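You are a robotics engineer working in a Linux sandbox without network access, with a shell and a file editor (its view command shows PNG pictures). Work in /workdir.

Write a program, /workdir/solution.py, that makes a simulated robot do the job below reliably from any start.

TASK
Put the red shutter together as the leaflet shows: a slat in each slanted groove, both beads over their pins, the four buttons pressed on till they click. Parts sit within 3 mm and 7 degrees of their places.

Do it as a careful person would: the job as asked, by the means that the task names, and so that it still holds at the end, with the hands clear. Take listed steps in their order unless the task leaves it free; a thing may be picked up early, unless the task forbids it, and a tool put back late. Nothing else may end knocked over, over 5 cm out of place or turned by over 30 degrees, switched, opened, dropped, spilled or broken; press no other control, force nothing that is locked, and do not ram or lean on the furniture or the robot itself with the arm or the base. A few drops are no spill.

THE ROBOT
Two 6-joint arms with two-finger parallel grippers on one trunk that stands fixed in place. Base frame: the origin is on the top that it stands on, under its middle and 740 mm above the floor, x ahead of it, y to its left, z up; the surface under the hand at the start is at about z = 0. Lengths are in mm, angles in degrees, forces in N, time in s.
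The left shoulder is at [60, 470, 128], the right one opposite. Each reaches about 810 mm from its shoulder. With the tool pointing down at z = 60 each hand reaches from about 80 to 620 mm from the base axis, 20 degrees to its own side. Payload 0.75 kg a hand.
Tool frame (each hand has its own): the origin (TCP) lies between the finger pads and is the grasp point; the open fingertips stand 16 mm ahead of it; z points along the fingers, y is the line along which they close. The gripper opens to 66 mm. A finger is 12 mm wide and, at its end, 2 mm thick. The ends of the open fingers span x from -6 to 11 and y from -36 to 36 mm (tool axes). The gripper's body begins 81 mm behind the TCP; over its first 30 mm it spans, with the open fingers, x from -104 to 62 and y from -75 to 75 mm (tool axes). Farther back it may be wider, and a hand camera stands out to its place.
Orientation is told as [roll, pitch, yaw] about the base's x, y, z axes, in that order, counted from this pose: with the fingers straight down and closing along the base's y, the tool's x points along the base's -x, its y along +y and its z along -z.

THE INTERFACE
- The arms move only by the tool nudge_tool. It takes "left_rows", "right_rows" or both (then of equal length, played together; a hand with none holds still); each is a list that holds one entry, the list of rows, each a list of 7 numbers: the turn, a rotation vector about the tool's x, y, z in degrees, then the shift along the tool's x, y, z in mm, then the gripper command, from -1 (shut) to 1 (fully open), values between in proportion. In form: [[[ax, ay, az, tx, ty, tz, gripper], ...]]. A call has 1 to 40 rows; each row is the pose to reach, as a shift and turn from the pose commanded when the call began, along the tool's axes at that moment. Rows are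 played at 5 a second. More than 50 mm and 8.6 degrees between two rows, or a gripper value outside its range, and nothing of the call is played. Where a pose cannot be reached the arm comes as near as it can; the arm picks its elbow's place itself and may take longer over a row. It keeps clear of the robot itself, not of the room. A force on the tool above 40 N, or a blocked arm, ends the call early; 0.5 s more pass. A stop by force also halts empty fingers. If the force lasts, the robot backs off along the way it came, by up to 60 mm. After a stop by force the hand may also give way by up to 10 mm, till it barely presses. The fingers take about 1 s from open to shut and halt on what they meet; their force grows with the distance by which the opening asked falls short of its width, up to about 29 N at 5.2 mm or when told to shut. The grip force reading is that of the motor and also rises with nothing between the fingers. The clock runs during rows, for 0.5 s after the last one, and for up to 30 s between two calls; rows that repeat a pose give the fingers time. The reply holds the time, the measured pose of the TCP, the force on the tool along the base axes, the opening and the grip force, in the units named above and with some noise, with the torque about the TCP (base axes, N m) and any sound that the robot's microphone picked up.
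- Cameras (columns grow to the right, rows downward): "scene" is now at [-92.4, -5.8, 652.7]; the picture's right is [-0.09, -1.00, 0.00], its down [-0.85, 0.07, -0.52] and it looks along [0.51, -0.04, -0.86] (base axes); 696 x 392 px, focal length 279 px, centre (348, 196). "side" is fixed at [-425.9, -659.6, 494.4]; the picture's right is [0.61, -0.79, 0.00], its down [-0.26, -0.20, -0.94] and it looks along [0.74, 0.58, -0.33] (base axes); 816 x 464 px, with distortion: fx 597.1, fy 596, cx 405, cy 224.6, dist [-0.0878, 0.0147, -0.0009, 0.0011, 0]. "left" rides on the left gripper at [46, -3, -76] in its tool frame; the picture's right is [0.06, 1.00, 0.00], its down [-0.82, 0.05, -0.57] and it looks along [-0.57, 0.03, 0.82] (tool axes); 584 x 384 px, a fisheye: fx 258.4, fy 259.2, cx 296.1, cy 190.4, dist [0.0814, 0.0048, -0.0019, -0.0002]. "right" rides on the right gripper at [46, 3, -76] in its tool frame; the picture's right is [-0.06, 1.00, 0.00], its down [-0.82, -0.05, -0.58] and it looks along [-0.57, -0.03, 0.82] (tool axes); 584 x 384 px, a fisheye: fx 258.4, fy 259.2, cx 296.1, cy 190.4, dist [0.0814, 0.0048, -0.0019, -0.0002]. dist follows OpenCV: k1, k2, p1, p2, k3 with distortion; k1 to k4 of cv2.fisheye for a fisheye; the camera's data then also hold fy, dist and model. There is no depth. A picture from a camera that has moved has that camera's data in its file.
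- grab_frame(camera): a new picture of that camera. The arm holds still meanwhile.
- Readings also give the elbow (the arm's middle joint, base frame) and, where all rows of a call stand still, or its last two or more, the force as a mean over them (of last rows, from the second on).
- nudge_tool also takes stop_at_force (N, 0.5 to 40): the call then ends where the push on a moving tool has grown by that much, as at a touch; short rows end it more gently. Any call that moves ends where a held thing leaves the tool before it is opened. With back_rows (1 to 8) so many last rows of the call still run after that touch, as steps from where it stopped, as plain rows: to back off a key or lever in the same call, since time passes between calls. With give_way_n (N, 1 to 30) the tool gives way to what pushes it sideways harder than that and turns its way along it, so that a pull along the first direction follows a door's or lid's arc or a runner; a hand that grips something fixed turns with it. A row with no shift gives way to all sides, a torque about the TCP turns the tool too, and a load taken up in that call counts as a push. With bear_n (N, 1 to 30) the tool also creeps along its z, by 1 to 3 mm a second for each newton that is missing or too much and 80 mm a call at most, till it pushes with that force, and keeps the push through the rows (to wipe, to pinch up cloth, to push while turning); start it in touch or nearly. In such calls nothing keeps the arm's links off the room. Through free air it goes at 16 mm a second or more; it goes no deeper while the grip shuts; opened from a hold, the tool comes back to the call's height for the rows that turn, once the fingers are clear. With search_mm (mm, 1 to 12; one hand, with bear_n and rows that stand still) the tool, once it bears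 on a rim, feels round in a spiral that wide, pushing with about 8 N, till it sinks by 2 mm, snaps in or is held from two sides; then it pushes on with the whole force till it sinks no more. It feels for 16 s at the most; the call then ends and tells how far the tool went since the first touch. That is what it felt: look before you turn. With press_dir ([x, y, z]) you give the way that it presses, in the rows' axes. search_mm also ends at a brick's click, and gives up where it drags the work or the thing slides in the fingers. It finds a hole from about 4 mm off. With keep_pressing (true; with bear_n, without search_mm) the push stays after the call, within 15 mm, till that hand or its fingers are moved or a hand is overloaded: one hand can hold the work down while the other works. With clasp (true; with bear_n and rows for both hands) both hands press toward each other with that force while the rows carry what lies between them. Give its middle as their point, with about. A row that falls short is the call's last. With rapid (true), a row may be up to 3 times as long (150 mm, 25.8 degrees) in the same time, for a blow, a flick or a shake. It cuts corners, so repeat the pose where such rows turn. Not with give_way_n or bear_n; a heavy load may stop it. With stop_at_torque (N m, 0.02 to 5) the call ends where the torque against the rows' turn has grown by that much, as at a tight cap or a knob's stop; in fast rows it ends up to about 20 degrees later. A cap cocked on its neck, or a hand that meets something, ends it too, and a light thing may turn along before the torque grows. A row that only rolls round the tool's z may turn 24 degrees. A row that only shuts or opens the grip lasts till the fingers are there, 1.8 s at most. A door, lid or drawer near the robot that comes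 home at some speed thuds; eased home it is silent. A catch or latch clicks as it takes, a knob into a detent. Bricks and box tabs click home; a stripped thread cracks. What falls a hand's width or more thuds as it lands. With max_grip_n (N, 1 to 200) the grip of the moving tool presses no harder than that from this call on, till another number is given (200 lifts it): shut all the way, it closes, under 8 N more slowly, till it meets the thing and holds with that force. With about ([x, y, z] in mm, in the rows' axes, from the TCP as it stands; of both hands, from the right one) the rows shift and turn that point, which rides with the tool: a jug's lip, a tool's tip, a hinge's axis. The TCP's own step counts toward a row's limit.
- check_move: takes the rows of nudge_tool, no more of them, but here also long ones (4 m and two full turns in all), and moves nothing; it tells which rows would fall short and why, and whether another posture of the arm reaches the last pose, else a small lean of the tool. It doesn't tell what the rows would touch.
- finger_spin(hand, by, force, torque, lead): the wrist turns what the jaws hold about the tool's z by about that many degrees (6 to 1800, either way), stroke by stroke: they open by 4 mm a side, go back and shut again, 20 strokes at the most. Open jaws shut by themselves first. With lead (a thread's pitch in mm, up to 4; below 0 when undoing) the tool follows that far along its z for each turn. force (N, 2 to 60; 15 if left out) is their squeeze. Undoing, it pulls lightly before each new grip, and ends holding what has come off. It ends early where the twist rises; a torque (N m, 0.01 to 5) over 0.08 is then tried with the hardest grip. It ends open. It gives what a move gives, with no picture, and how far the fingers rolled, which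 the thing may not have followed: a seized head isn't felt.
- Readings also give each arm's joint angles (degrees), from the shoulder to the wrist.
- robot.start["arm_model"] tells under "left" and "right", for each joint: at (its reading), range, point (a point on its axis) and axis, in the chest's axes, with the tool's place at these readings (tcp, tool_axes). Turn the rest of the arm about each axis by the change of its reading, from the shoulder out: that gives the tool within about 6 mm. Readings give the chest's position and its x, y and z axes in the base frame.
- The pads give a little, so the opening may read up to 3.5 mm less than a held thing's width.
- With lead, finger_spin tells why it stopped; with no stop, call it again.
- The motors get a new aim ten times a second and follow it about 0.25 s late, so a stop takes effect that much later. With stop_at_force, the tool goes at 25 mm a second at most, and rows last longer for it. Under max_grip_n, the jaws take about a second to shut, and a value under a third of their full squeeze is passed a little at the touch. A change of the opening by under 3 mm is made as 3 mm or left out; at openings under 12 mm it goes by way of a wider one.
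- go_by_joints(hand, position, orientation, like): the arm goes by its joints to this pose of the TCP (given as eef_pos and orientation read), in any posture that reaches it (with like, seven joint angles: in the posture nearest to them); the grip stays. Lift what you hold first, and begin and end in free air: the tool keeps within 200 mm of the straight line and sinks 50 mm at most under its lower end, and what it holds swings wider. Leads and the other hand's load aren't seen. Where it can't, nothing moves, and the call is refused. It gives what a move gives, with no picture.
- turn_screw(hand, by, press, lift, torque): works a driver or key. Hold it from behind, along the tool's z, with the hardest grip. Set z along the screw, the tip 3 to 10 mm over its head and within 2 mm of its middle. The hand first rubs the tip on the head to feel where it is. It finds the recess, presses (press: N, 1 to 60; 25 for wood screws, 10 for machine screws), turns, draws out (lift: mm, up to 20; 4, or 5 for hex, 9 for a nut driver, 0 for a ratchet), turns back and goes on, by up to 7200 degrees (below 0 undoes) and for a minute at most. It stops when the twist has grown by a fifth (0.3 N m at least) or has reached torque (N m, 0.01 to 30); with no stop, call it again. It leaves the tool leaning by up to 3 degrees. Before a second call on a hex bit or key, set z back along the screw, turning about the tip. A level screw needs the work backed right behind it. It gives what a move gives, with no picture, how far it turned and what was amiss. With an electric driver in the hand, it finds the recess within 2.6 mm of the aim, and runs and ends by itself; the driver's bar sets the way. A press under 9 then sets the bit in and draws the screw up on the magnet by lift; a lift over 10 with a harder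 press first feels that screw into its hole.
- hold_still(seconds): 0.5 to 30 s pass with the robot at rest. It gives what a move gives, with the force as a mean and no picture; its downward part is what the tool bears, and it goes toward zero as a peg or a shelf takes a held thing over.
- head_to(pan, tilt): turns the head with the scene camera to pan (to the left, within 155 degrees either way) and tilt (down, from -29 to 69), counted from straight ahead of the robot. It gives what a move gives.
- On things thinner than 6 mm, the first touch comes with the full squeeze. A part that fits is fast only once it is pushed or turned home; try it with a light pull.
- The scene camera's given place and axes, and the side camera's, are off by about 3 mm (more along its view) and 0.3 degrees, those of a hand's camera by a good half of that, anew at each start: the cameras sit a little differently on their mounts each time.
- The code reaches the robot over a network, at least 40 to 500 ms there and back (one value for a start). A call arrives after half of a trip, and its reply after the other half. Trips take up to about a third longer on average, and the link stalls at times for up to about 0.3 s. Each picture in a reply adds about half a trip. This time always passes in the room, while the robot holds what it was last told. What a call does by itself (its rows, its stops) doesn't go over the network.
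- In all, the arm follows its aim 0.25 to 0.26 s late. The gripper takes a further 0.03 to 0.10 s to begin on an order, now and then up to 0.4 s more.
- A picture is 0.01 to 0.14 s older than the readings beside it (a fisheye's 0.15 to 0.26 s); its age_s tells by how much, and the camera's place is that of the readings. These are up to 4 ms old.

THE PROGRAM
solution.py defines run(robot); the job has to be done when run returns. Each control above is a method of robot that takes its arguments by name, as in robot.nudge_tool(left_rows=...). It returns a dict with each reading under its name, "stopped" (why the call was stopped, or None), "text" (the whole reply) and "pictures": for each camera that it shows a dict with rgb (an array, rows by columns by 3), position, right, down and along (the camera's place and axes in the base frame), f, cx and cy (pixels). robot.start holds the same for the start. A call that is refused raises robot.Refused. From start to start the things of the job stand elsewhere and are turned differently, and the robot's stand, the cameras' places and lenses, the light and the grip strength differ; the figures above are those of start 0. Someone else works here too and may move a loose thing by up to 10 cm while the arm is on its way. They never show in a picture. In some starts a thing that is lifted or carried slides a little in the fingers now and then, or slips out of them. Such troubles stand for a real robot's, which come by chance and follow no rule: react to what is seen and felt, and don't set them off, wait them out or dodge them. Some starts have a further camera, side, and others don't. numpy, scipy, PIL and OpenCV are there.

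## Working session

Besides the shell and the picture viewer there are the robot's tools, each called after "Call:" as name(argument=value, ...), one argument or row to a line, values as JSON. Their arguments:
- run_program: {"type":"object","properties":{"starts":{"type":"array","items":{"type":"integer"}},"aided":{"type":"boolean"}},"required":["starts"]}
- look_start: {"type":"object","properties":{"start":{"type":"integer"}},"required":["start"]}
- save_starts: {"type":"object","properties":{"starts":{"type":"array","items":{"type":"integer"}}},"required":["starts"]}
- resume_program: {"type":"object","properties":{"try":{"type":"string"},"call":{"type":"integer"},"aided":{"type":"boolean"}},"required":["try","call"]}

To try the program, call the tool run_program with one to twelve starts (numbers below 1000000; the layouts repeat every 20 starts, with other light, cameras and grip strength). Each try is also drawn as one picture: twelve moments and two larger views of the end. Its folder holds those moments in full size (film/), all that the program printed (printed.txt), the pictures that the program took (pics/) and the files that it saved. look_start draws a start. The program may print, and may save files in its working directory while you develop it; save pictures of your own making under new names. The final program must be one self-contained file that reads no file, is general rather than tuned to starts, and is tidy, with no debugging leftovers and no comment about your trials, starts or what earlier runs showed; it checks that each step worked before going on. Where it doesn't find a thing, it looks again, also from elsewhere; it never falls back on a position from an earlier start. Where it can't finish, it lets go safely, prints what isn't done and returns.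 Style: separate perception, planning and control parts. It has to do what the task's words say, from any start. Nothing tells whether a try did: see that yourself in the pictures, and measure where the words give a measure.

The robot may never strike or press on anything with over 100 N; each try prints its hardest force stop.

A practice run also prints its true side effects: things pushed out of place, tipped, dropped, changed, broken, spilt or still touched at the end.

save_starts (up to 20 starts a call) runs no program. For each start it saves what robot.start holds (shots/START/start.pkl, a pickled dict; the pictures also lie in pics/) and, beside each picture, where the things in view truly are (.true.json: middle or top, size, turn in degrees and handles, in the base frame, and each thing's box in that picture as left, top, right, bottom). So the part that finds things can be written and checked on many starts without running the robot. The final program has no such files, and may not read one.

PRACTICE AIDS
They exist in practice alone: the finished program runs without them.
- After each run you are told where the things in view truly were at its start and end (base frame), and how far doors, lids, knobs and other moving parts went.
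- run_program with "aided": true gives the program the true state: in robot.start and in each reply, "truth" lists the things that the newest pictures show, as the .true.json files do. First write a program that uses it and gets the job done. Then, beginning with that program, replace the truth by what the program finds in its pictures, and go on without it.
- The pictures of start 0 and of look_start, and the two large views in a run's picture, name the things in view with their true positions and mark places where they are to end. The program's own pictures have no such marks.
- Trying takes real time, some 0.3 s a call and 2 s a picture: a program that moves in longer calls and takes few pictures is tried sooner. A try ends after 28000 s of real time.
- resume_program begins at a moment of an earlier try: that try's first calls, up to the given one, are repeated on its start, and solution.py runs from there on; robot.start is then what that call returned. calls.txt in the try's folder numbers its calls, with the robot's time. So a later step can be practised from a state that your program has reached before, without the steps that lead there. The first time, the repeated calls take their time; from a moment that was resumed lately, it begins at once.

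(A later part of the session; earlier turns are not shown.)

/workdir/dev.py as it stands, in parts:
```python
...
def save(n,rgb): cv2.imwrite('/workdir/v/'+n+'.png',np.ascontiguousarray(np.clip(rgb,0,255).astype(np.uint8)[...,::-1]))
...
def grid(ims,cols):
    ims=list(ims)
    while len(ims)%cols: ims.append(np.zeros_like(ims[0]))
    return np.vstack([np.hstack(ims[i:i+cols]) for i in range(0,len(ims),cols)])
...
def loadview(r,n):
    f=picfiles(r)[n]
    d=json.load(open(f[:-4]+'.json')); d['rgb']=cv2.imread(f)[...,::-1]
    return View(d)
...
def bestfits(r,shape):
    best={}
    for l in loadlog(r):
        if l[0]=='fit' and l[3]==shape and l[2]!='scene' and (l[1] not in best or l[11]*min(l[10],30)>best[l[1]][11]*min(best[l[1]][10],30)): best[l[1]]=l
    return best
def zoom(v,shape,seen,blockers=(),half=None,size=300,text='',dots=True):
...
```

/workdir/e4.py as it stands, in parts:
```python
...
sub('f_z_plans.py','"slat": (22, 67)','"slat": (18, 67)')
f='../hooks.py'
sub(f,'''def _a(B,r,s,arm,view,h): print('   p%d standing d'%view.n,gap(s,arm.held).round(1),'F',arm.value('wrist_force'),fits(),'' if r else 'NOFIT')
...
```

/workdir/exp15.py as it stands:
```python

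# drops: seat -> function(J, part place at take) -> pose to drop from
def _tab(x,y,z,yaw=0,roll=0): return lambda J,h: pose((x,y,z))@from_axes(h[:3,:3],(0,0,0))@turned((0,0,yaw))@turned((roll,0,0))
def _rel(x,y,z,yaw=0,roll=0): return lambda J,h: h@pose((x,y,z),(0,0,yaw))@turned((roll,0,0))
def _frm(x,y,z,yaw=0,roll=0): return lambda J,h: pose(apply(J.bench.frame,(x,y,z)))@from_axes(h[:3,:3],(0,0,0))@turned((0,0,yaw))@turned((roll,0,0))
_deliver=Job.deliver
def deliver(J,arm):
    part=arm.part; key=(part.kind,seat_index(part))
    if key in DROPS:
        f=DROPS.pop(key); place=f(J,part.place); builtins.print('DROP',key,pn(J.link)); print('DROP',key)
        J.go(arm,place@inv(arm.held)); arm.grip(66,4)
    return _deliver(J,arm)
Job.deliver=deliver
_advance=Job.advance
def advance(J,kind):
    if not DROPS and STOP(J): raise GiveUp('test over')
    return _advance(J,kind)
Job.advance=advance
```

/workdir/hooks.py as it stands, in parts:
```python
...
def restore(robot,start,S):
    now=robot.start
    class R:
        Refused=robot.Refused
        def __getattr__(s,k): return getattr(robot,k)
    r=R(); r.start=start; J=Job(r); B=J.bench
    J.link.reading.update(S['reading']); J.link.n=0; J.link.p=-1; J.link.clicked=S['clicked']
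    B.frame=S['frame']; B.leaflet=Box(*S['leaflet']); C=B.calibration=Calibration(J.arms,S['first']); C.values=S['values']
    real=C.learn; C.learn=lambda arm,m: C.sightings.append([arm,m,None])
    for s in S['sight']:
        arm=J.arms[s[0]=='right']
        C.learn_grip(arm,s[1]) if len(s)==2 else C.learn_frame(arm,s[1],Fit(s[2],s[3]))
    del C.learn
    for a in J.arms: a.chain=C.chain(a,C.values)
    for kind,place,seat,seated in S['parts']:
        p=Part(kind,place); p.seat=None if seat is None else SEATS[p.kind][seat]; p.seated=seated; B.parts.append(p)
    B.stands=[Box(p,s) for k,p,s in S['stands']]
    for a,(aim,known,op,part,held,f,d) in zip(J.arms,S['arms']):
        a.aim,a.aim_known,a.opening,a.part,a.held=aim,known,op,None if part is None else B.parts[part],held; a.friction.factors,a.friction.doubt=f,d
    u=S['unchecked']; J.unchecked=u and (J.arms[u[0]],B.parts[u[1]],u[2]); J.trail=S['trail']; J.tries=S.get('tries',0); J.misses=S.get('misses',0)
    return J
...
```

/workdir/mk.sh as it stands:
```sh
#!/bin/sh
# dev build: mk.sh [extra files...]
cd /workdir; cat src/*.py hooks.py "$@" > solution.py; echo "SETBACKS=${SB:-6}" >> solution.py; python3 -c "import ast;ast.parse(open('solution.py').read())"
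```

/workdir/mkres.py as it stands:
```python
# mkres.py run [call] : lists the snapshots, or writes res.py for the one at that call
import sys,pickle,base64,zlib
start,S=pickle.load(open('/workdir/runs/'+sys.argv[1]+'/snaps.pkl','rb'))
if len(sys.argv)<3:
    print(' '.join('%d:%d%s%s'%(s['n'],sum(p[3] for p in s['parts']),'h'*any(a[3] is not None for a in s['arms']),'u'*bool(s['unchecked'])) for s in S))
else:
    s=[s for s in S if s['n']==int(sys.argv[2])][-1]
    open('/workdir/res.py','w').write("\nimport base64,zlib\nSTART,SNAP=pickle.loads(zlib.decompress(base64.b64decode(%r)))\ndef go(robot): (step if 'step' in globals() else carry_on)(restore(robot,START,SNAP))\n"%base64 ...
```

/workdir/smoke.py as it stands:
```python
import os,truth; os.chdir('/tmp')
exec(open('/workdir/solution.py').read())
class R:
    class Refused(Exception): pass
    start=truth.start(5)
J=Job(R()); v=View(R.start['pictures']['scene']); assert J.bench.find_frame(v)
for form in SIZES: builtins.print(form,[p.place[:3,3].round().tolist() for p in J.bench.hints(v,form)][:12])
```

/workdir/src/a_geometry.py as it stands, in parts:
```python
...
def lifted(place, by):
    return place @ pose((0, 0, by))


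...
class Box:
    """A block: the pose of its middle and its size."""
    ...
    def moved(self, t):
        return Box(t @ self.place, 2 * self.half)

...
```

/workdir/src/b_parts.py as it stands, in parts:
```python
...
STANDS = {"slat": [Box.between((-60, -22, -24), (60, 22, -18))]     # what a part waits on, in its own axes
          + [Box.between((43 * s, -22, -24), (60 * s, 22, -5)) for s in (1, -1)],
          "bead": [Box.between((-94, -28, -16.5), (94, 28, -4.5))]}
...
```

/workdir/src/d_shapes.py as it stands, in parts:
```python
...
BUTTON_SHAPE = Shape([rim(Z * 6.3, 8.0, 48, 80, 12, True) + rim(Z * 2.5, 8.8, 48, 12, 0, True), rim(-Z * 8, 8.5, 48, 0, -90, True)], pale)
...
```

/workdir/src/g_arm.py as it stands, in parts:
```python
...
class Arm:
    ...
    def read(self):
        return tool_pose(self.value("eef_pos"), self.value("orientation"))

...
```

```bash
cd /workdir && head -3 runs/028_start37/calls.txt | cut -c1-200; tail -3 runs/028_start37/calls.txt | cut -c1-200; python3 - <<'E'
s=open('hooks.py').read()
s=s.replace("    B.stands=[Box(p,s) for k,p,s in S['stands']]\n","    B.stands=[b for k,p,s in S['stands'] for b in ([c.moved(lifted(p,14)) for c in STANDS['slat']] if abs(s[0]-124)<.1 else [Box(p,s)])]\n")
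open('hooks.py','w').write(s)
E
```

```text
1 1.4 s head_to
2 2.2 s go_by_joints
3 5.3 s nudge_tool
325 826.4 s nudge_tool
326 826.5 s grab_frame
327 832.0 s nudge_tool
```

```bash
cd /workdir && cat > exp15a.py <<'E'
DROPS={('bead',0):_rel(0,-10,70,4,10),('button',1):_rel(10,10,70,0,40),('button',2):_frm(30,60,110,0,0)}
STOP=lambda J: False
E
python3 mkres.py 028_start37 274; SB=12 ./mk.sh res.py exp15.py exp15a.py && python3 smoke.py >/dev/null
```

```text
(no output)
```

Call:
resume_program(
  try="028_start37",
  call=326,
)

```text
start 37: the program ran to its end; ended at 1568 s after 288 calls; force stops 0; side effects: none; picture: runs/029_start37/film.png
truly, at the start (base frame, mm): shutter slat middle [464.0, 342.0, 24.0], turned 0.0 degrees; shutter slat middle [470.0, 308.0, 24.0], turned 0.0 degrees; shutter slat middle [476.0, 275.0, 24.0], turned 0.0 degrees; shutter slat middle [482.0, 242.0, 24.0], turned 0.0 degrees; shutter slat middle [489.0, 208.0, 24.0], turned 0.0 degrees; shutter slat middle [465.0, -379.0, 24.0], turned 0.0 degrees; shutter slat middle [446.0, -407.0, 24.0], turned 0.0 degrees; shutter slat middle [426.0, -435.0, 24.0], turned 0.0 degrees; shutter slat middle [407.0, -463.0, 24.0], turned 0.0 degrees; cover bead middle [169.0, -106.0, 17.0], turned -91.0 degrees; cover bead middle [218.0, -107.0, 17.0], turned -91.0 degrees; wooden button middle [249.0, 100.0, 8.0], turned -165.0 degrees; wooden button middle [283.0, 404.0, 8.0], turned 144.0 degrees; wooden button middle [192.0, -313.0, 8.0], turned -161.0 degrees; wooden button middle [247.0, -401.0, 8.0], turned 91.0 degrees; red shutter frame middle [390.0, -80.0, 40.0], turned -90.0 degrees
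truly, at the end (base frame, mm): shutter slat middle [391.0, -88.0, 32.0], turned -90.0 degrees; shutter slat middle [391.0, 77.0, 32.0], turned -90.0 degrees; shutter slat middle [391.0, -55.0, 32.0], turned -90.0 degrees; shutter slat middle [391.0, 11.0, 32.0], turned -90.0 degrees; shutter slat middle [391.0, -23.0, 32.0], turned -90.0 degrees; shutter slat middle [391.0, -154.0, 32.0], turned 90.0 degrees; shutter slat middle [391.0, -121.0, 32.0], turned 90.0 degrees; shutter slat middle [391.0, 44.0, 32.0], turned 90.0 degrees; shutter slat middle [390.0, -187.0, 32.0], turned 90.0 degrees; cover bead middle [477.0, -80.0, 56.0], turned 90.0 degrees; cover bead middle [304.0, -80.0, 56.0], turned -90.0 degrees; wooden button middle [220.0, 78.0, 8.0], turned 53.0 degrees; wooden button middle [477.0, 51.0, 68.0], turned 145.0 degrees; wooden button middle [477.0, -209.0, 68.0], turned -161.0 degrees; wooden button middle [305.0, -209.0, 68.0], turned 131.0 degrees; slat comb middle [438.0, -419.0, 9.0], turned -125.0 degrees
DROP ('bead', 0) c40 p8
Setback: a bead is not in the fingers.
Setback: a button is not where it was.
DROP ('button', 1) c112 p23
Setback: a button is not in the fingers.
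Setback: a button missed its seat.
Setback: a button is not where it was.
Setback: a button is not where it was.
Setback: a button is not where it was.
Setback: a button missed its seat.
Setback: a button is not where it was.
DROP ('button', 2) c208 p42
Setback: a pose is out of reach.
Setback: a button missed its seat.
Setback: a button missed its seat.
Setback: a button missed its seat.
Giving up: too much went wrong.
Not done: 1 of 4 buttons are not in place.
```

```bash
cd /workdir; cut -c1-150 runs/029_start37/log.txt | sed -n 1,200p | grep -v "^   push"
```

```text
c0 p-1 TAKE flat slat [450. 356.   4.] -> [  0. 156.  32.] left -20 t=826
c8 p1  PASS
   p2 offered [-2.5  0.5  0.3 -0.  -0.2  0. ] 94/0.95
   p3 held d [ 0.5 -0.  -1.6 -0.  -0.2  0. ] 84/0.96/0.97 
   stand d -0.3 calls 4 F [-3.6, -7.0, 4.5]
   p4 held d [-0.1 -0.1  0.3 -0.   0.4  0.1] 84/0.95/0.99 
   above [-0.8 -0.9 46.1 -0.   0.1 -0.1] right
   p5 stage [ 0.2 -0.3 30.6  0.   0.1 -0. ] F [-5.7, -9.1, 0.5] d [ 0.1  0.   0.  -0.   0.  -0. ] 79/0.94 
   p6 stage [ 0.5 -0.4 17.9  0.  -0.6 -0. ] F [-6.3, -9.8, 0.3] d [-0.2  0.  -0.5 -0.  -0.7 -0. ] 69/0.84 72/0.93/0.94 73/0.92/0.93 
   last [ 0.5 -0.4 17.9  0.  -0.6 -0. ] F [-6.3, -9.8, 0.3]
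   p7 seated -0.6 260/0.95 66/0.97
c35 p7 TAKE bead [ 170. -104.   16.] -> [86.  0. 56.] right 0 t=900
DROP ('bead', 0)
Setback: a bead is not in the fingers.
c44 p9 look bead [ 178. -104.    0.] lacking 0
c44 p9 TAKE bead [ 166. -110.   17.] -> [86.  0. 56.] right 0 t=925
   p11 held d [ 0.6 -0.2  0.3 -0.   0.3  0.1] 194/0.90 192/0.90 185/0.83 195/0.90 175/0.79 168/0.70 
   above [-0.5  0.1 24.8  0.1  0.  -0.2] right
   p12 stage [-0.4  0.  11.9  0.1  0.1 -0.1] F [1.9, 2.4, 2.7] d [ 0.1  0.  -0.3 -0.   0.  -0. ] 192/0.91 191/0.91 175/0.81 178/0.82 168/0.78 164/0.70
   p13 stage [-0.4 -0.1  1.3  0.2 -0.  -0. ] F [1.5, 1.4, 4.1] d [ 0.2 -0.   0.2 -0.2 -0.   0. ] 163/0.73 159/0.72 148/0.66 153/0.67 152/0.67 146/0.62
   last [-0.4 -0.1  1.3  0.2 -0.  -0. ] F [1.5, 1.4, 4.1]
c61 p13 TAKE bead [ 217. -106.   16.] -> [-86.   0.  56.] left 0 t=984
   p15 NOFRAME 168/0.69
   p15 held d [-0.4  0.6  0.4 -0.  -0.2 -0.4] 200/0.89 200/0.89 186/0.80 193/0.83 184/0.80 176/0.72 
   above [ 0.5  0.6 25.1  0.2 -0.3 -0. ] left
   p16 stage [-1.   0.6 12.   0.  -0.  -0. ] F [0.5, 1.2, 3.0] d [ 0.4 -0.1  0.1 -0.   0.1  0.1] 201/0.87 203/0.88 197/0.84 188/0.79 186/0.80 190/0.78
   p17 stage [-1.   0.7  1.7 -0.1 -0.  -0. ] F [-0.2, 0.7, 7.4] d [0. 0. 0. 0. 0. 0.] 155/0.68 NOFIT
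   last [-1.   0.7  1.7 -0.1 -0.  -0. ] F [-0.2, 0.7, 7.4]
c79 p17 TAKE button [ 249. -398.    8.] -> [  86. -130.   68.] right 0 t=1027
Setback: a button is not where it was.
c84 p19 look button [ 249. -398.    0.] lacking 0
c84 p19 TAKE button [ 193. -312.    8.] -> [  86. -130.   68.] right 0 t=1042
   stand d 0.0 calls 3 F [2.4, 1.3, 15.4]
   p21 held d [ 0.4 -0.  -0.   0.   0.  -0. ] 31/0.82 
   above [-0.1  0.2 13.8  0.1 -0.1  0. ] right
   p22 stage [ 0.3  0.5  2.   0.1 -0.2 -0. ] F [0.8, 0.4, 2.6] d [-0. -0. -0. -0.  0. -0.] 29/0.86 
   last [ 0.3  0.5  2.   0.1 -0.2 -0. ] F [0.8, 0.4, 2.6]
  [105] nudge_tool  heard: snap
c106 p22 TAKE button [248. 102.   8.] -> [ 86. 130.  68.] left 14 t=1100
DROP ('button', 1)
Setback: a button is not in the fingers.
c116 p24 look button [261. 104.   0.] lacking 0
c116 p24 TAKE button [253.  78.   8.] -> [ 86. 130.  68.] left 14 t=1126
   stand d -0.6 calls 3 F [1.3, -1.7, 11.2]
   p26 held d [ 0.1 -0.  -0.4  0.1 -0.1 -0. ] 30/0.71 
   above [ 0.   0.2 13.9  0.1 -0.  -0.1] left
   p27 stage [ 2.1 -0.4  9.6  0.1 -1.4  0.1] F [3.1, -2.4, 13.8] d [-0.5 -0.3 -0.2 -0.1 -0.6 -0.1] 27/0.76 
   MISS
Setback: a button missed its seat.
c132 p27  SET DOWN
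   stand d -1.1 calls 3 F [-1.6, 2.2, 14.1]
c138 p27 TAKE button [340. 200.   8.] -> [ 86. 130.  68.] left 14 t=1180
Setback: a button is not where it was.
c142 p29 look button [340. 200.   0.] lacking 0
c142 p29 TAKE button [339. 202.   8.] -> [ 86. 130.  68.] left 14 t=1193
Setback: a button is not where it was.
c146 p31 look button [339. 202.   0.] lacking 0
c146 p31 TAKE button [338. 201.   8.] -> [ 86. 130.  68.] left 14 t=1210
Setback: a button is not where it was.
c150 p33 look button [338. 201.   0.] lacking 0
c150 p33 TAKE button [339. 202.   8.] -> [ 86. 130.  68.] left 14 t=1228
   stand d 0.3 calls 3 F [2.1, -1.7, 10.8]
   p35 held d [-0.6 -0.2 -0.4 -0.   1.   0.1] 29/0.75 
   above [ 0.2 -0.2 14.9 -0.   0.   0. ] left
   p36 stage [ 1.9 -0.7 10.1 -0.1 -0.9 -0.1] F [3.0, -2.5, 14.0] d [0. 0. 0. 0. 0. 0.] 23/0.62 NOFIT
   MISS
Setback: a button missed its seat.
c168 p36  SET DOWN
   stand d -0.4 calls 3 F [-2.2, 2.1, 13.8]
c174 p36 TAKE button [340. 200.   8.] -> [ 86. 130.  68.] left 14 t=1288
Setback: a button is not where it was.
c178 p38 look button [340. 200.   0.] lacking 0
c178 p38 TAKE button [279. 406.   8.] -> [ 86. 130.  68.] left 14 t=1302
   stand d 1.0 calls 3 F [2.3, -2.2, 14.2]
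   p40 held d [-0.6 -0.1  0.   0.  -0.  -0. ] 38/0.90 
   above [-0.2 -0.3 13.6  0.1  0.1  0.1] left
   p41 stage [ 0.5  0.5  1.5  0.1 -0.2  0.2] F [1.0, -1.0, 4.2] d [-0.1  0.1  0.3  0.  -0.2 -0.1] 27/0.70 
   last [ 0.5  0.5  1.5  0.1 -0.2  0.2] F [1.0, -1.0, 4.2]
  [201] nudge_tool  heard: snap
c202 p41 TAKE button [ 201. -446.    8.] -> [ -86. -130.   68.] right -14 t=1358
DROP ('button', 2)
Setback: a pose is out of reach.
   stand d -0.5 calls 3 F [-0.4, -0.5, 16.6]
   p43 held d [ 1.4  0.  -0.   0.   0.1  0. ] 32/0.91 
   above [ 0.1  0.8 14.3  0.2  0.   0. ] right
   p44 stage [ 0.3 -0.2  2.  -0.  -0.1 -0.1] F [1.8, 1.9, 6.3] d [-0. -0. -0.  0.  0. -0.] 32/0.94 
   last [ 0.3 -0.2  2.  -0.  -0.1 -0.1] F [1.8, 1.9, 6.3]
  [226] nudge_tool  heard: snap
c227 p44 TAKE button [341. 202.   8.] -> [-86. 130.  68.] left 0 t=1414
   stand d -0.2 calls 3 F [0.3, 0.4, 14.4]
   p46 held d [-0.4  0.1  0.  -0.   0.1 -0. ] 29/0.78 
   above [-0.  -0.3 13.8  0.  -0.3 -0. ] left
   p47 stage [ 0.9  0.   9.4  0.  -0.8  0.1] F [-3.9, 8.3, 10.8] d [0. 0. 0. 0. 0. 0.] 25/0.67 NOFIT
   MISS
Setback: a button missed its seat.
c242 p47  SET DOWN
   stand d -0.7 calls 3 F [-1.1, 2.1, 14.7]
c248 p47 TAKE button [220.  80.   8.] -> [-86. 130.  68.] left 0 t=1468
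   stand d -0.7 calls 3 F [-0.4, 1.0, 14.4]
   p49 held d [-1.1 -0.  -0.1 -0.2  0.3  0. ] 28/0.76 
   above [-0.4 -0.1 13.7  0.   0.1 -0.1] left
   p50 stage [ 0.9 -0.1  9.2  0.  -0.5 -0.1] F [-0.8, -0.3, 15.3] d [0. 0. 0. 0. 0. 0.] 23/0.60 NOFIT
   MISS
Setback: a button missed its seat.
c261 p50  SET DOWN
   stand d -0.4 calls 3 F [-1.8, 3.0, 14.2]
c267 p50 TAKE button [220.  80.   8.] -> [-86. 130.  68.] left 0 t=1516
   stand d -0.4 calls 3 F [0.8, -0.7, 14.1]
   p52 held d [0. 0. 0. 0. 0. 0.] 23/0.64 NOFIT
   above [-0.   0.2 15.6  0.   0.  -0.2] left
   p53 stage [ 1.6  0.2  8.7  0.1 -0.5 -0.3] F [0.2, -1.0, 15.0] d [0. 0. 0. 0. 0. 0.] 24/0.63 NOFIT
   MISS
Setback: a button missed its seat.
Giving up: too much went wrong.
c281 p53  SET DOWN
   stand d -1.0 calls 3 F [-0.6, 2.0, 13.4]
Not done: 1 of 4 buttons are not in place.
END real 814 cpu 198
```

```bash
cd /workdir && cp -r src bak/src_029 && python3 - <<'E'
from dev import *
r='029_start37'; ims=[]
for n in (20,25,26,27,34,45):
    b=bestfits(r,'BUTTON_SHAPE').get(n); v=loadview(r,n); ims.append(zoom(v,BUTTON_SHAPE,b[9],text=str(n),dots=False,size=240))
save('a',grid(ims,6))
E
SB=14 ./mk.sh && python3 smoke.py >/dev/null
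```

```text
(no output)
```

View /workdir/v/a.png

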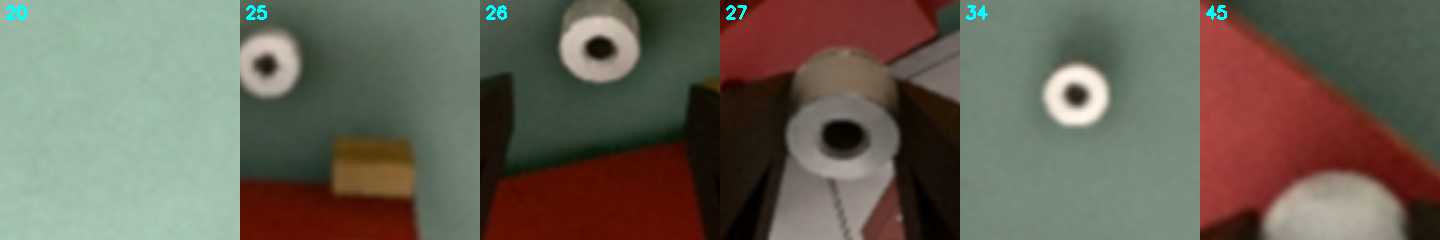

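Call:
run_program(
  starts=[40,41,42,43,44,45,46,47,48,49,50,51],
)

```text
start 40: the program ran to its end; ended at 1136 s after 510 calls; force stops 0; side effects: none; picture: runs/030_start40/film.png
truly, at the start (base frame, mm): shutter slat middle [424.0, 436.0, 24.0], turned -90.0 degrees; shutter slat middle [417.0, 403.0, 24.0], turned -90.0 degrees; shutter slat middle [409.0, 370.0, 24.0], turned -90.0 degrees; shutter slat middle [402.0, 337.0, 24.0], turned -90.0 degrees; shutter slat middle [394.0, 303.0, 24.0], turned -90.0 degrees; shutter slat middle [385.0, -241.0, 24.0], turned -90.0 degrees; shutter slat middle [397.0, -273.0, 24.0], turned -90.0 degrees; shutter slat middle [409.0, -304.0, 24.0], turned -90.0 degrees; shutter slat middle [421.0, -336.0, 24.0], turned -90.0 degrees; cover bead middle [194.0, 43.0, 17.0], turned -90.0 degrees; cover bead middle [243.0, 43.0, 17.0], turned -90.0 degrees; wooden button middle [138.0, 19.0, 8.0], turned -72.0 degrees; wooden button middle [197.0, 277.0, 8.0], turned 110.0 degrees; wooden button middle [83.0, -58.0, 8.0], turned -146.0 degrees; wooden button middle [138.0, -336.0, 8.0], turned -172.0 degrees; slat comb middle [403.0, -288.0, 9.0], turned -69.0 degrees
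truly, at the end (base frame, mm): shutter slat middle [391.0, 77.0, 32.0], turned -90.0 degrees; shutter slat middle [391.0, 44.0, 32.0], turned -90.0 degrees; shutter slat middle [391.0, 176.0, 32.0], turned 90.0 degrees; shutter slat middle [391.0, 143.0, 32.0], turned 90.0 degrees; shutter slat middle [391.0, 110.0, 32.0], turned -90.0 degrees; shutter slat middle [391.0, 11.0, 32.0], turned 90.0 degrees; shutter slat middle [391.0, -22.0, 32.0], turned 90.0 degrees; shutter slat middle [391.0, -55.0, 32.0], turned 90.0 degrees; shutter slat middle [390.0, -88.0, 32.0], turned 90.0 degrees; cover bead middle [304.0, 20.0, 56.0], turned -90.0 degrees; cover bead middle [477.0, 20.0, 56.0], turned -90.0 degrees; wooden button middle [305.0, 151.0, 68.0], turned -51.0 degrees; wooden button middle [477.0, 151.0, 68.0], turned 120.0 degrees; wooden button middle [477.0, -109.0, 68.0], turned -27.0 degrees; wooden button middle [305.0, -109.0, 68.0], turned 170.0 degrees; slat comb middle [410.0, 372.0, 9.0], turned -103.0 degrees
Setback: a slat missed its seat.
Setback: a bead is not in the fingers.
Setback: a bead is not in the fingers.
Setback: a button was not gripped.
Setback: a button missed its seat.
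Setback: a button missed its seat.
Setback: a button missed its seat.

start 41: the program ran to its end; ended at 1289 s after 499 calls; force stops 0; side effects: none; picture: runs/030_start41/film.png
truly, at the start (base frame, mm): shutter slat middle [350.0, 309.0, 24.0], turned -90.0 degrees; shutter slat middle [361.0, 277.0, 24.0], turned -90.0 degrees; shutter slat middle [372.0, 245.0, 24.0], turned -90.0 degrees; shutter slat middle [383.0, 213.0, 24.0], turned -90.0 degrees; shutter slat middle [395.0, 181.0, 24.0], turned -90.0 degrees; shutter slat middle [334.0, -348.0, 24.0], turned -90.0 degrees; shutter slat middle [330.0, -382.0, 24.0], turned -90.0 degrees; shutter slat middle [327.0, -416.0, 24.0], turned -90.0 degrees; shutter slat middle [324.0, -450.0, 24.0], turned -90.0 degrees; cover bead middle [204.0, -100.0, 17.0], turned -92.0 degrees; cover bead middle [253.0, -101.0, 17.0], turned -92.0 degrees; wooden button middle [188.0, 369.0, 8.0], turned 33.0 degrees; wooden button middle [98.0, -47.0, 8.0], turned -123.0 degrees; wooden button middle [71.0, -303.0, 8.0], turned 179.0 degrees; wooden button middle [191.0, -504.0, 8.0], turned -10.0 degrees; red shutter frame middle [390.0, -80.0, 40.0], turned -90.0 degrees
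truly, at the end (base frame, mm): shutter slat middle [389.0, -56.0, 32.0], turned -90.0 degrees; shutter slat middle [390.0, 76.0, 32.0], turned -90.0 degrees; shutter slat middle [390.0, 43.0, 32.0], turned -90.0 degrees; shutter slat middle [390.0, 10.0, 32.0], turned -90.0 degrees; shutter slat middle [389.0, -23.0, 32.0], turned -90.0 degrees; shutter slat middle [390.0, -89.0, 32.0], turned 90.0 degrees; shutter slat middle [390.0, -122.0, 32.0], turned 90.0 degrees; shutter slat middle [389.0, -155.0, 32.0], turned 90.0 degrees; shutter slat middle [390.0, -188.0, 32.0], turned 90.0 degrees; cover bead middle [303.0, -80.0, 56.0], turned -90.0 degrees; cover bead middle [476.0, -80.0, 56.0], turned -90.0 degrees; wooden button middle [476.0, 50.0, 68.0], turned 30.0 degrees; wooden button middle [304.0, 50.0, 68.0], turned -127.0 degrees; wooden button middle [476.0, -210.0, 68.0], turned 109.0 degrees; wooden button middle [304.0, -210.0, 68.0], turned 50.0 degrees; slat comb middle [329.0, -399.0, 9.0], turned -96.0 degrees
Setback: a slat missed its seat.
Setback: a button missed its seat.
Setback: a button missed its seat.
Setback: a button missed its seat.

start 42: the program ran to its end; ended at 998 s after 408 calls; force stops 0; side effects: none; picture: runs/030_start42/film.png
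truly, at the start (base frame, mm): shutter slat middle [339.0, 373.0, 24.0], turned -90.0 degrees; shutter slat middle [335.0, 339.0, 24.0], turned -90.0 degrees; shutter slat middle [330.0, 305.0, 24.0], turned -90.0 degrees; shutter slat middle [326.0, 272.0, 24.0], turned -90.0 degrees; shutter slat middle [322.0, 238.0, 24.0], turned -90.0 degrees; shutter slat middle [240.0, -283.0, 24.0], turned -90.0 degrees; shutter slat middle [243.0, -317.0, 24.0], turned -90.0 degrees; shutter slat middle [246.0, -351.0, 24.0], turned -90.0 degrees; shutter slat middle [248.0, -385.0, 24.0], turned -90.0 degrees; cover bead middle [121.0, -34.0, 17.0], turned -81.0 degrees; cover bead middle [169.0, -26.0, 17.0], turned -81.0 degrees; wooden button middle [349.0, 457.0, 8.0], turned -69.0 degrees; wooden button middle [123.0, 290.0, 8.0], turned -115.0 degrees; wooden button middle [213.0, -436.0, 8.0], turned 131.0 degrees; wooden button middle [17.0, -168.0, 8.0], turned 37.0 degrees; red shutter frame middle [340.0, -30.0, 40.0], turned -90.0 degrees
truly, at the end (base frame, mm): shutter slat middle [340.0, -6.0, 32.0], turned -90.0 degrees; shutter slat middle [340.0, 27.0, 32.0], turned -90.0 degrees; shutter slat middle [340.0, 93.0, 32.0], turned -90.0 degrees; shutter slat middle [340.0, 125.0, 32.0], turned 90.0 degrees; shutter slat middle [340.0, 60.0, 32.0], turned -90.0 degrees; shutter slat middle [340.0, -39.0, 32.0], turned 90.0 degrees; shutter slat middle [340.0, -72.0, 32.0], turned 90.0 degrees; shutter slat middle [339.0, -105.0, 32.0], turned 90.0 degrees; shutter slat middle [340.0, -138.0, 32.0], turned 90.0 degrees; cover bead middle [253.0, -30.0, 56.0], turned -90.0 degrees; cover bead middle [426.0, -30.0, 56.0], turned -90.0 degrees; wooden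 button middle [426.0, 100.0, 68.0], turned -108.0 degrees; wooden button middle [254.0, 100.0, 68.0], turned -144.0 degrees; wooden button middle [254.0, -160.0, 68.0], turned 171.0 degrees; wooden button middle [426.0, -160.0, 68.0], turned -24.0 degrees; slat comb middle [244.0, -335.0, 9.0], turned -85.0 degrees

start 43: the program ran to its end; ended at 1162 s after 484 calls; force stops 2, the hardest at 48 N; side effects: none; picture: runs/030_start43/film.png
truly, at the start (base frame, mm): shutter slat middle [363.0, 350.0, 24.0], turned -90.0 degrees; shutter slat middle [373.0, 318.0, 24.0], turned -90.0 degrees; shutter slat middle [383.0, 285.0, 24.0], turned -90.0 degrees; shutter slat middle [393.0, 253.0, 24.0], turned -90.0 degrees; shutter slat middle [402.0, 220.0, 24.0], turned -90.0 degrees; shutter slat middle [379.0, -362.0, 24.0], turned -90.0 degrees; shutter slat middle [364.0, -393.0, 24.0], turned -90.0 degrees; shutter slat middle [348.0, -423.0, 24.0], turned -90.0 degrees; shutter slat middle [333.0, -453.0, 24.0], turned -90.0 degrees; cover bead middle [179.0, -95.0, 17.0], turned -92.0 degrees; cover bead middle [227.0, -98.0, 17.0], turned -92.0 degrees; wooden button middle [185.0, 156.0, 8.0], turned 116.0 degrees; wooden button middle [121.0, 32.0, 8.0], turned 6.0 degrees; wooden button middle [183.0, -450.0, 8.0], turned 130.0 degrees; wooden button middle [115.0, -169.0, 8.0], turned -137.0 degrees; slat comb middle [383.0, 285.0, 9.0], turned -73.0 degrees
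truly, at the end (base frame, mm): shutter slat middle [390.0, -57.0, 32.0], turned -90.0 degrees; shutter slat middle [390.0, 76.0, 32.0], turned -90.0 degrees; shutter slat middle [390.0, 9.0, 32.0], turned -90.0 degrees; shutter slat middle [390.0, 43.0, 32.0], turned -90.0 degrees; shutter slat middle [390.0, -23.0, 32.0], turned -90.0 degrees; shutter slat middle [391.0, -89.0, 32.0], turned 90.0 degrees; shutter slat middle [390.0, -122.0, 32.0], turned 90.0 degrees; shutter slat middle [390.0, -156.0, 32.0], turned 90.0 degrees; shutter slat middle [390.0, -188.0, 32.0], turned 90.0 degrees; cover bead middle [476.0, -81.0, 56.0], turned -90.0 degrees; cover bead middle [304.0, -81.0, 56.0], turned -90.0 degrees; wooden button middle [304.0, 50.0, 68.0], turned 115.0 degrees; wooden button middle [476.0, 50.0, 68.0], turned 49.0 degrees; wooden button middle [304.0, -210.0, 68.0], turned 169.0 degrees; wooden button middle [476.0, -210.0, 68.0], turned -163.0 degrees; slat comb middle [356.0, -408.0, 9.0], turned -117.0 degrees
Setback: a bead missed its seat.
Setback: a bead missed its seat.
Setback: a button missed its seat.
Setback: a button missed its seat.

start 44: the program ran to its end; ended at 1102 s after 450 calls; force stops 0; side effects: none; picture: runs/030_start44/film.png
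truly, at the start (base frame, mm): shutter slat middle [457.0, 327.0, 24.0], turned 0.0 degrees; shutter slat middle [451.0, 294.0, 24.0], turned 0.0 degrees; shutter slat middle [444.0, 261.0, 24.0], turned 0.0 degrees; shutter slat middle [438.0, 227.0, 24.0], turned 0.0 degrees; shutter slat middle [432.0, 194.0, 24.0], turned 0.0 degrees; shutter slat middle [446.0, -349.0, 24.0], turned -90.0 degrees; shutter slat middle [446.0, -383.0, 24.0], turned -90.0 degrees; shutter slat middle [446.0, -417.0, 24.0], turned -90.0 degrees; shutter slat middle [446.0, -451.0, 24.0], turned -90.0 degrees; cover bead middle [199.0, -80.0, 17.0], turned -90.0 degrees; cover bead middle [248.0, -80.0, 17.0], turned -90.0 degrees; wooden button middle [115.0, 49.0, 8.0], turned -111.0 degrees; wooden button middle [159.0, -32.0, 8.0], turned -88.0 degrees; wooden button middle [249.0, -345.0, 8.0], turned 58.0 degrees; wooden button middle [317.0, -382.0, 8.0], turned 171.0 degrees; red shutter frame middle [390.0, -80.0, 40.0], turned -90.0 degrees
truly, at the end (base frame, mm): shutter slat middle [390.0, -56.0, 32.0], turned -90.0 degrees; shutter slat middle [390.0, 10.0, 32.0], turned -90.0 degrees; shutter slat middle [390.0, -23.0, 32.0], turned -90.0 degrees; shutter slat middle [390.0, 43.0, 32.0], turned -90.0 degrees; shutter slat middle [390.0, 76.0, 32.0], turned -90.0 degrees; shutter slat middle [390.0, -89.0, 32.0], turned 90.0 degrees; shutter slat middle [390.0, -122.0, 32.0], turned 90.0 degrees; shutter slat middle [390.0, -155.0, 32.0], turned 90.0 degrees; shutter slat middle [390.0, -188.0, 32.0], turned 90.0 degrees; cover bead middle [476.0, -80.0, 56.0], turned -90.0 degrees; cover bead middle [304.0, -80.0, 56.0], turned -90.0 degrees; wooden button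 middle [477.0, 50.0, 68.0], turned -59.0 degrees; wooden button middle [305.0, 51.0, 68.0], turned -129.0 degrees; wooden button middle [304.0, -209.0, 68.0], turned 65.0 degrees; wooden button middle [476.0, -210.0, 68.0], turned -168.0 degrees; slat comb middle [446.0, -400.0, 9.0], turned -90.0 degrees
Setback: a button missed its seat.
Setback: a button missed its seat.

start 45: the program ran to its end; ended at 1307 s after 509 calls; force stops 1, the hardest at 40 N; side effects: none; picture: runs/030_start45/film.png
truly, at the start (base frame, mm): shutter slat middle [270.0, 324.0, 24.0], turned -90.0 degrees; shutter slat middle [261.0, 292.0, 24.0], turned -90.0 degrees; shutter slat middle [253.0, 259.0, 24.0], turned -90.0 degrees; shutter slat middle [244.0, 226.0, 24.0], turned -90.0 degrees; shutter slat middle [236.0, 193.0, 24.0], turned -90.0 degrees; shutter slat middle [270.0, -382.0, 24.0], turned -90.0 degrees; shutter slat middle [279.0, -415.0, 24.0], turned -90.0 degrees; shutter slat middle [288.0, -448.0, 24.0], turned -90.0 degrees; shutter slat middle [297.0, -481.0, 24.0], turned -90.0 degrees; cover bead middle [91.0, -102.0, 17.0], turned -89.0 degrees; cover bead middle [140.0, -101.0, 17.0], turned -89.0 degrees; wooden button middle [-38.0, -97.0, 8.0], turned -52.0 degrees; wooden button middle [117.0, 274.0, 8.0], turned -34.0 degrees; wooden button middle [248.0, -316.0, 8.0], turned 166.0 degrees; wooden button middle [117.0, -369.0, 8.0], turned -14.0 degrees; red shutter frame middle [290.0, -80.0, 40.0], turned -90.0 degrees
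truly, at the end (base frame, mm): shutter slat middle [289.0, 10.0, 32.0], turned -90.0 degrees; shutter slat middle [290.0, 43.0, 32.0], turned -90.0 degrees; shutter slat middle [290.0, -56.0, 32.0], turned -90.0 degrees; shutter slat middle [290.0, 76.0, 32.0], turned -90.0 degrees; shutter slat middle [289.0, -23.0, 32.0], turned -90.0 degrees; shutter slat middle [289.0, -188.0, 32.0], turned 90.0 degrees; shutter slat middle [290.0, -155.0, 32.0], turned 90.0 degrees; shutter slat middle [290.0, -89.0, 32.0], turned 90.0 degrees; shutter slat middle [289.0, -122.0, 32.0], turned 90.0 degrees; cover bead middle [376.0, -80.0, 56.0], turned -90.0 degrees; cover bead middle [203.0, -79.0, 56.0], turned -90.0 degrees; wooden button middle [204.0, -209.0, 68.0], turned 146.0 degrees; wooden button middle [376.0, 50.0, 68.0], turned -15.0 degrees; wooden button middle [376.0, -210.0, 68.0], turned 126.0 degrees; wooden button middle [204.0, 51.0, 68.0], turned -98.0 degrees; slat comb middle [284.0, -433.0, 9.0], turned -75.0 degrees
Setback: a slat missed its seat.
Setback: a bead missed its seat.
Setback: a button was not gripped.
Setback: a button is out of reach.
Setback: a button missed its seat.
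Setback: a button missed its seat.

start 46: the program ran to its end; ended at 1216 s after 509 calls; force stops 1, the hardest at 54 N; side effects: none; picture: runs/030_start46/film.png
truly, at the start (base frame, mm): shutter slat middle [342.0, 355.0, 24.0], turned 0.0 degrees; shutter slat middle [335.0, 321.0, 24.0], turned 0.0 degrees; shutter slat middle [329.0, 288.0, 24.0], turned 0.0 degrees; shutter slat middle [322.0, 255.0, 24.0], turned 0.0 degrees; shutter slat middle [315.0, 221.0, 24.0], turned 0.0 degrees; shutter slat middle [371.0, -325.0, 24.0], turned -90.0 degrees; shutter slat middle [376.0, -359.0, 24.0], turned -90.0 degrees; shutter slat middle [381.0, -393.0, 24.0], turned -90.0 degrees; shutter slat middle [386.0, -426.0, 24.0], turned -90.0 degrees; cover bead middle [189.0, -63.0, 17.0], turned -89.0 degrees; cover bead middle [238.0, -62.0, 17.0], turned -89.0 degrees; wooden button middle [145.0, 76.0, 8.0], turned 165.0 degrees; wooden button middle [144.0, 372.0, 8.0], turned -165.0 degrees; wooden button middle [270.0, -386.0, 8.0], turned -1.0 degrees; wooden button middle [149.0, -350.0, 8.0], turned 36.0 degrees; slat comb middle [329.0, 288.0, 9.0], turned -101.0 degrees
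truly, at the end (base frame, mm): shutter slat middle [390.0, -23.0, 32.0], turned -90.0 degrees; shutter slat middle [390.0, -56.0, 32.0], turned -90.0 degrees; shutter slat middle [389.0, -89.0, 32.0], turned -90.0 degrees; shutter slat middle [390.0, 10.0, 32.0], turned -90.0 degrees; shutter slat middle [390.0, 76.0, 32.0], turned -90.0 degrees; shutter slat middle [390.0, -188.0, 32.0], turned 90.0 degrees; shutter slat middle [390.0, 43.0, 32.0], turned 90.0 degrees; shutter slat middle [390.0, -122.0, 32.0], turned 90.0 degrees; shutter slat middle [389.0, -155.0, 32.0], turned 90.0 degrees; cover bead middle [476.0, -80.0, 56.0], turned -90.0 degrees; cover bead middle [304.0, -80.0, 56.0], turned -90.0 degrees; wooden button middle [304.0, 50.0, 68.0], turned -172.0 degrees; wooden button middle [476.0, 50.0, 68.0], turned -79.0 degrees; wooden button middle [476.0, -210.0, 68.0], turned 18.0 degrees; wooden button middle [304.0, -210.0, 68.0], turned 37.0 degrees; slat comb middle [377.0, -389.0, 9.0], turned -83.0 degrees
Setback: a slat is not in the fingers.
Setback: a slat is not in the fingers.
Setback: a button missed its seat.
Setback: a button missed its seat.
Setback: a button missed its seat.
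Setback: a button is not where it was.

start 47: the program ran to its end; ended at 1022 s after 416 calls; force stops 0; side effects: none; picture: runs/030_start47/film.png
truly, at the start (base frame, mm): shutter slat middle [382.0, 409.0, 24.0], turned -90.0 degrees; shutter slat middle [375.0, 376.0, 24.0], turned -90.0 degrees; shutter slat middle [369.0, 342.0, 24.0], turned -90.0 degrees; shutter slat middle [362.0, 309.0, 24.0], turned -90.0 degrees; shutter slat middle [356.0, 276.0, 24.0], turned -90.0 degrees; shutter slat middle [410.0, -338.0, 24.0], turned 0.0 degrees; shutter slat middle [395.0, -368.0, 24.0], turned 0.0 degrees; shutter slat middle [380.0, -399.0, 24.0], turned 0.0 degrees; shutter slat middle [365.0, -430.0, 24.0], turned 0.0 degrees; cover bead middle [151.0, 5.0, 17.0], turned -93.0 degrees; cover bead middle [200.0, 2.0, 17.0], turned -93.0 degrees; wooden button middle [71.0, 45.0, 8.0], turned 9.0 degrees; wooden button middle [190.0, 406.0, 8.0], turned 55.0 degrees; wooden button middle [213.0, -283.0, 8.0], turned -90.0 degrees; wooden button middle [61.0, -284.0, 8.0], turned -151.0 degrees; slat comb middle [369.0, 342.0, 9.0], turned -101.0 degrees
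truly, at the end (base frame, mm): shutter slat middle [339.0, -6.0, 32.0], turned -90.0 degrees; shutter slat middle [340.0, 60.0, 32.0], turned -90.0 degrees; shutter slat middle [339.0, 27.0, 32.0], turned -90.0 degrees; shutter slat middle [340.0, 93.0, 32.0], turned -90.0 degrees; shutter slat middle [340.0, 126.0, 32.0], turned 90.0 degrees; shutter slat middle [339.0, -39.0, 32.0], turned 90.0 degrees; shutter slat middle [340.0, -72.0, 32.0], turned 90.0 degrees; shutter slat middle [340.0, -105.0, 32.0], turned 90.0 degrees; shutter slat middle [340.0, -138.0, 32.0], turned 90.0 degrees; cover bead middle [425.0, -30.0, 56.0], turned -90.0 degrees; cover bead middle [253.0, -31.0, 56.0], turned -90.0 degrees; wooden button middle [426.0, 100.0, 68.0], turned -162.0 degrees; wooden button middle [254.0, 100.0, 68.0], turned 14.0 degrees; wooden button middle [254.0, -160.0, 68.0], turned -92.0 degrees; wooden button middle [426.0, -160.0, 68.0], turned 151.0 degrees; slat comb middle [388.0, -383.0, 9.0], turned -117.0 degrees

start 48: the program ran to its end; ended at 1125 s after 473 calls; force stops 0; side effects: none; picture: runs/030_start48/film.png
truly, at the start (base frame, mm): shutter slat middle [364.0, 457.0, 24.0], turned 0.0 degrees; shutter slat middle [352.0, 425.0, 24.0], turned 0.0 degrees; shutter slat middle [339.0, 393.0, 24.0], turned 0.0 degrees; shutter slat middle [327.0, 362.0, 24.0], turned 0.0 degrees; shutter slat middle [315.0, 330.0, 24.0], turned 0.0 degrees; shutter slat middle [429.0, -268.0, 24.0], turned -90.0 degrees; shutter slat middle [439.0, -300.0, 24.0], turned -90.0 degrees; shutter slat middle [450.0, -332.0, 24.0], turned -90.0 degrees; shutter slat middle [461.0, -364.0, 24.0], turned -90.0 degrees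; cover bead middle [202.0, -100.0, 17.0], turned -88.0 degrees; cover bead middle [251.0, -98.0, 17.0], turned -88.0 degrees; wooden button middle [130.0, 303.0, 8.0], turned 20.0 degrees; wooden button middle [267.0, 252.0, 8.0], turned 12.0 degrees; wooden button middle [257.0, 179.0, 8.0], turned -23.0 degrees; wooden button middle [153.0, -316.0, 8.0], turned -65.0 degrees; red shutter frame middle [390.0, 20.0, 40.0], turned -90.0 degrees
truly, at the end (base frame, mm): shutter slat middle [390.0, 177.0, 32.0], turned 90.0 degrees; shutter slat middle [391.0, 144.0, 32.0], turned 90.0 degrees; shutter slat middle [391.0, 111.0, 32.0], turned -90.0 degrees; shutter slat middle [390.0, 45.0, 32.0], turned -90.0 degrees; shutter slat middle [390.0, 78.0, 32.0], turned -90.0 degrees; shutter slat middle [391.0, -21.0, 32.0], turned 90.0 degrees; shutter slat middle [391.0, -87.0, 32.0], turned 90.0 degrees; shutter slat middle [391.0, -54.0, 32.0], turned 90.0 degrees; shutter slat middle [391.0, 12.0, 32.0], turned 90.0 degrees; cover bead middle [477.0, 20.0, 56.0], turned -90.0 degrees; cover bead middle [304.0, 22.0, 56.0], turned -90.0 degrees; wooden button middle [305.0, 151.0, 68.0], turned 13.0 degrees; wooden button middle [477.0, 151.0, 68.0], turned 13.0 degrees; wooden button middle [476.0, -109.0, 68.0], turned -43.0 degrees; wooden button middle [304.0, -109.0, 68.0], turned -63.0 degrees; slat comb middle [339.0, 393.0, 9.0], turned -112.0 degrees
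Setback: a slat missed its seat.
Setback: a slat missed its seat.
Setback: a button did not click.
Setback: a button is not where it was.

start 49: the program ran to its end; ended at 906 s after 402 calls; force stops 0; side effects: none; picture: runs/030_start49/film.png
truly, at the start (base frame, mm): shutter slat middle [372.0, 379.0, 24.0], turned 0.0 degrees; shutter slat middle [375.0, 345.0, 24.0], turned 0.0 degrees; shutter slat middle [379.0, 311.0, 24.0], turned 0.0 degrees; shutter slat middle [382.0, 278.0, 24.0], turned 0.0 degrees; shutter slat middle [385.0, 244.0, 24.0], turned 0.0 degrees; shutter slat middle [425.0, -316.0, 24.0], turned 0.0 degrees; shutter slat middle [441.0, -346.0, 24.0], turned 0.0 degrees; shutter slat middle [457.0, -375.0, 24.0], turned 0.0 degrees; shutter slat middle [474.0, -405.0, 24.0], turned 0.0 degrees; cover bead middle [156.0, -66.0, 17.0], turned -91.0 degrees; cover bead middle [205.0, -67.0, 17.0], turned -91.0 degrees; wooden button middle [83.0, 126.0, 8.0], turned 13.0 degrees; wooden button middle [221.0, 281.0, 8.0], turned 124.0 degrees; wooden button middle [73.0, -91.0, 8.0], turned -157.0 degrees; wooden button middle [248.0, -359.0, 8.0], turned 60.0 degrees; red shutter frame middle [340.0, -30.0, 40.0], turned -90.0 degrees
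truly, at the end (base frame, mm): shutter slat middle [340.0, 126.0, 32.0], turned 90.0 degrees; shutter slat middle [340.0, 60.0, 32.0], turned -90.0 degrees; shutter slat middle [340.0, -6.0, 32.0], turned -90.0 degrees; shutter slat middle [340.0, 27.0, 32.0], turned -90.0 degrees; shutter slat middle [340.0, 93.0, 32.0], turned -90.0 degrees; shutter slat middle [340.0, -138.0, 32.0], turned 90.0 degrees; shutter slat middle [340.0, -105.0, 32.0], turned 90.0 degrees; shutter slat middle [340.0, -72.0, 32.0], turned 90.0 degrees; shutter slat middle [341.0, -39.0, 32.0], turned 90.0 degrees; cover bead middle [426.0, -31.0, 56.0], turned -90.0 degrees; cover bead middle [254.0, -30.0, 56.0], turned -90.0 degrees; wooden button middle [254.0, 100.0, 68.0], turned 33.0 degrees; wooden button middle [426.0, 100.0, 68.0], turned 120.0 degrees; wooden button middle [426.0, -160.0, 68.0], turned 148.0 degrees; wooden button middle [254.0, -160.0, 68.0], turned 79.0 degrees; slat comb middle [377.0, 308.0, 9.0], turned -84.0 degrees

start 50: the program ran to its end; ended at 896 s after 415 calls; force stops 0; side effects: none; picture: runs/030_start50/film.png
truly, at the start (base frame, mm): shutter slat middle [391.0, 371.0, 24.0], turned -90.0 degrees; shutter slat middle [395.0, 337.0, 24.0], turned -90.0 degrees; shutter slat middle [400.0, 303.0, 24.0], turned -90.0 degrees; shutter slat middle [404.0, 269.0, 24.0], turned -90.0 degrees; shutter slat middle [408.0, 236.0, 24.0], turned -90.0 degrees; shutter slat middle [419.0, -322.0, 24.0], turned -90.0 degrees; shutter slat middle [416.0, -356.0, 24.0], turned -90.0 degrees; shutter slat middle [413.0, -390.0, 24.0], turned -90.0 degrees; shutter slat middle [410.0, -424.0, 24.0], turned -90.0 degrees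; cover bead middle [139.0, -5.0, 17.0], turned -94.0 degrees; cover bead middle [188.0, -8.0, 17.0], turned -94.0 degrees; wooden button middle [199.0, 289.0, 8.0], turned 19.0 degrees; wooden button middle [138.0, 288.0, 8.0], turned 146.0 degrees; wooden button middle [77.0, -140.0, 8.0], turned -92.0 degrees; wooden button middle [75.0, -266.0, 8.0], turned -74.0 degrees; red shutter frame middle [340.0, -30.0, 40.0], turned -90.0 degrees
truly, at the end (base frame, mm): shutter slat middle [340.0, -6.0, 32.0], turned -90.0 degrees; shutter slat middle [340.0, 126.0, 32.0], turned 90.0 degrees; shutter slat middle [340.0, 93.0, 32.0], turned -90.0 degrees; shutter slat middle [340.0, 60.0, 32.0], turned -90.0 degrees; shutter slat middle [340.0, 27.0, 32.0], turned -90.0 degrees; shutter slat middle [340.0, -39.0, 32.0], turned 90.0 degrees; shutter slat middle [340.0, -72.0, 32.0], turned 90.0 degrees; shutter slat middle [340.0, -105.0, 32.0], turned 90.0 degrees; shutter slat middle [340.0, -138.0, 32.0], turned 90.0 degrees; cover bead middle [254.0, -30.0, 56.0], turned -90.0 degrees; cover bead middle [426.0, -30.0, 56.0], turned -90.0 degrees; wooden button middle [254.0, 100.0, 68.0], turned 1.0 degrees; wooden button middle [426.0, 100.0, 68.0], turned 163.0 degrees; wooden button middle [426.0, -160.0, 68.0], turned -127.0 degrees; wooden button middle [254.0, -160.0, 68.0], turned -95.0 degrees; slat comb middle [415.0, -374.0, 9.0], turned -95.0 degrees

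start 51: the program ran to its end; ended at 1092 s after 452 calls; force stops 0; side effects: none; picture: runs/030_start51/film.png
truly, at the start (base frame, mm): shutter slat middle [412.0, 331.0, 24.0], turned -90.0 degrees; shutter slat middle [424.0, 299.0, 24.0], turned -90.0 degrees; shutter slat middle [435.0, 267.0, 24.0], turned -90.0 degrees; shutter slat middle [447.0, 235.0, 24.0], turned -90.0 degrees; shutter slat middle [458.0, 203.0, 24.0], turned -90.0 degrees; shutter slat middle [406.0, -329.0, 24.0], turned -90.0 degrees; shutter slat middle [401.0, -363.0, 24.0], turned -90.0 degrees; shutter slat middle [396.0, -397.0, 24.0], turned -90.0 degrees; shutter slat middle [390.0, -430.0, 24.0], turned -90.0 degrees; cover bead middle [203.0, -96.0, 17.0], turned -90.0 degrees; cover bead middle [252.0, -96.0, 17.0], turned -90.0 degrees; wooden button middle [189.0, 166.0, 8.0], turned -131.0 degrees; wooden button middle [209.0, 228.0, 8.0], turned 176.0 degrees; wooden button middle [267.0, -520.0, 8.0], turned -67.0 degrees; wooden button middle [267.0, -415.0, 8.0], turned -179.0 degrees; red shutter frame middle [390.0, -80.0, 40.0], turned -90.0 degrees
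truly, at the end (base frame, mm): shutter slat middle [390.0, -55.0, 32.0], turned -90.0 degrees; shutter slat middle [391.0, -22.0, 32.0], turned -90.0 degrees; shutter slat middle [390.0, 77.0, 32.0], turned -90.0 degrees; shutter slat middle [390.0, 44.0, 32.0], turned -90.0 degrees; shutter slat middle [391.0, 11.0, 32.0], turned -90.0 degrees; shutter slat middle [390.0, -121.0, 32.0], turned 90.0 degrees; shutter slat middle [390.0, -187.0, 32.0], turned 90.0 degrees; shutter slat middle [391.0, -154.0, 32.0], turned 90.0 degrees; shutter slat middle [390.0, -88.0, 32.0], turned 90.0 degrees; cover bead middle [477.0, -80.0, 56.0], turned -90.0 degrees; cover bead middle [305.0, -80.0, 56.0], turned -90.0 degrees; wooden button middle [477.0, 51.0, 68.0], turned -95.0 degrees; wooden button middle [305.0, 51.0, 68.0], turned -174.0 degrees; wooden button middle [476.0, -209.0, 68.0], turned -8.0 degrees; wooden button middle [304.0, -209.0, 68.0], turned -140.0 degrees; slat comb middle [398.0, -380.0, 9.0], turned -99.0 degrees
Setback: a button missed its seat.
Setback: a button missed its seat.
```

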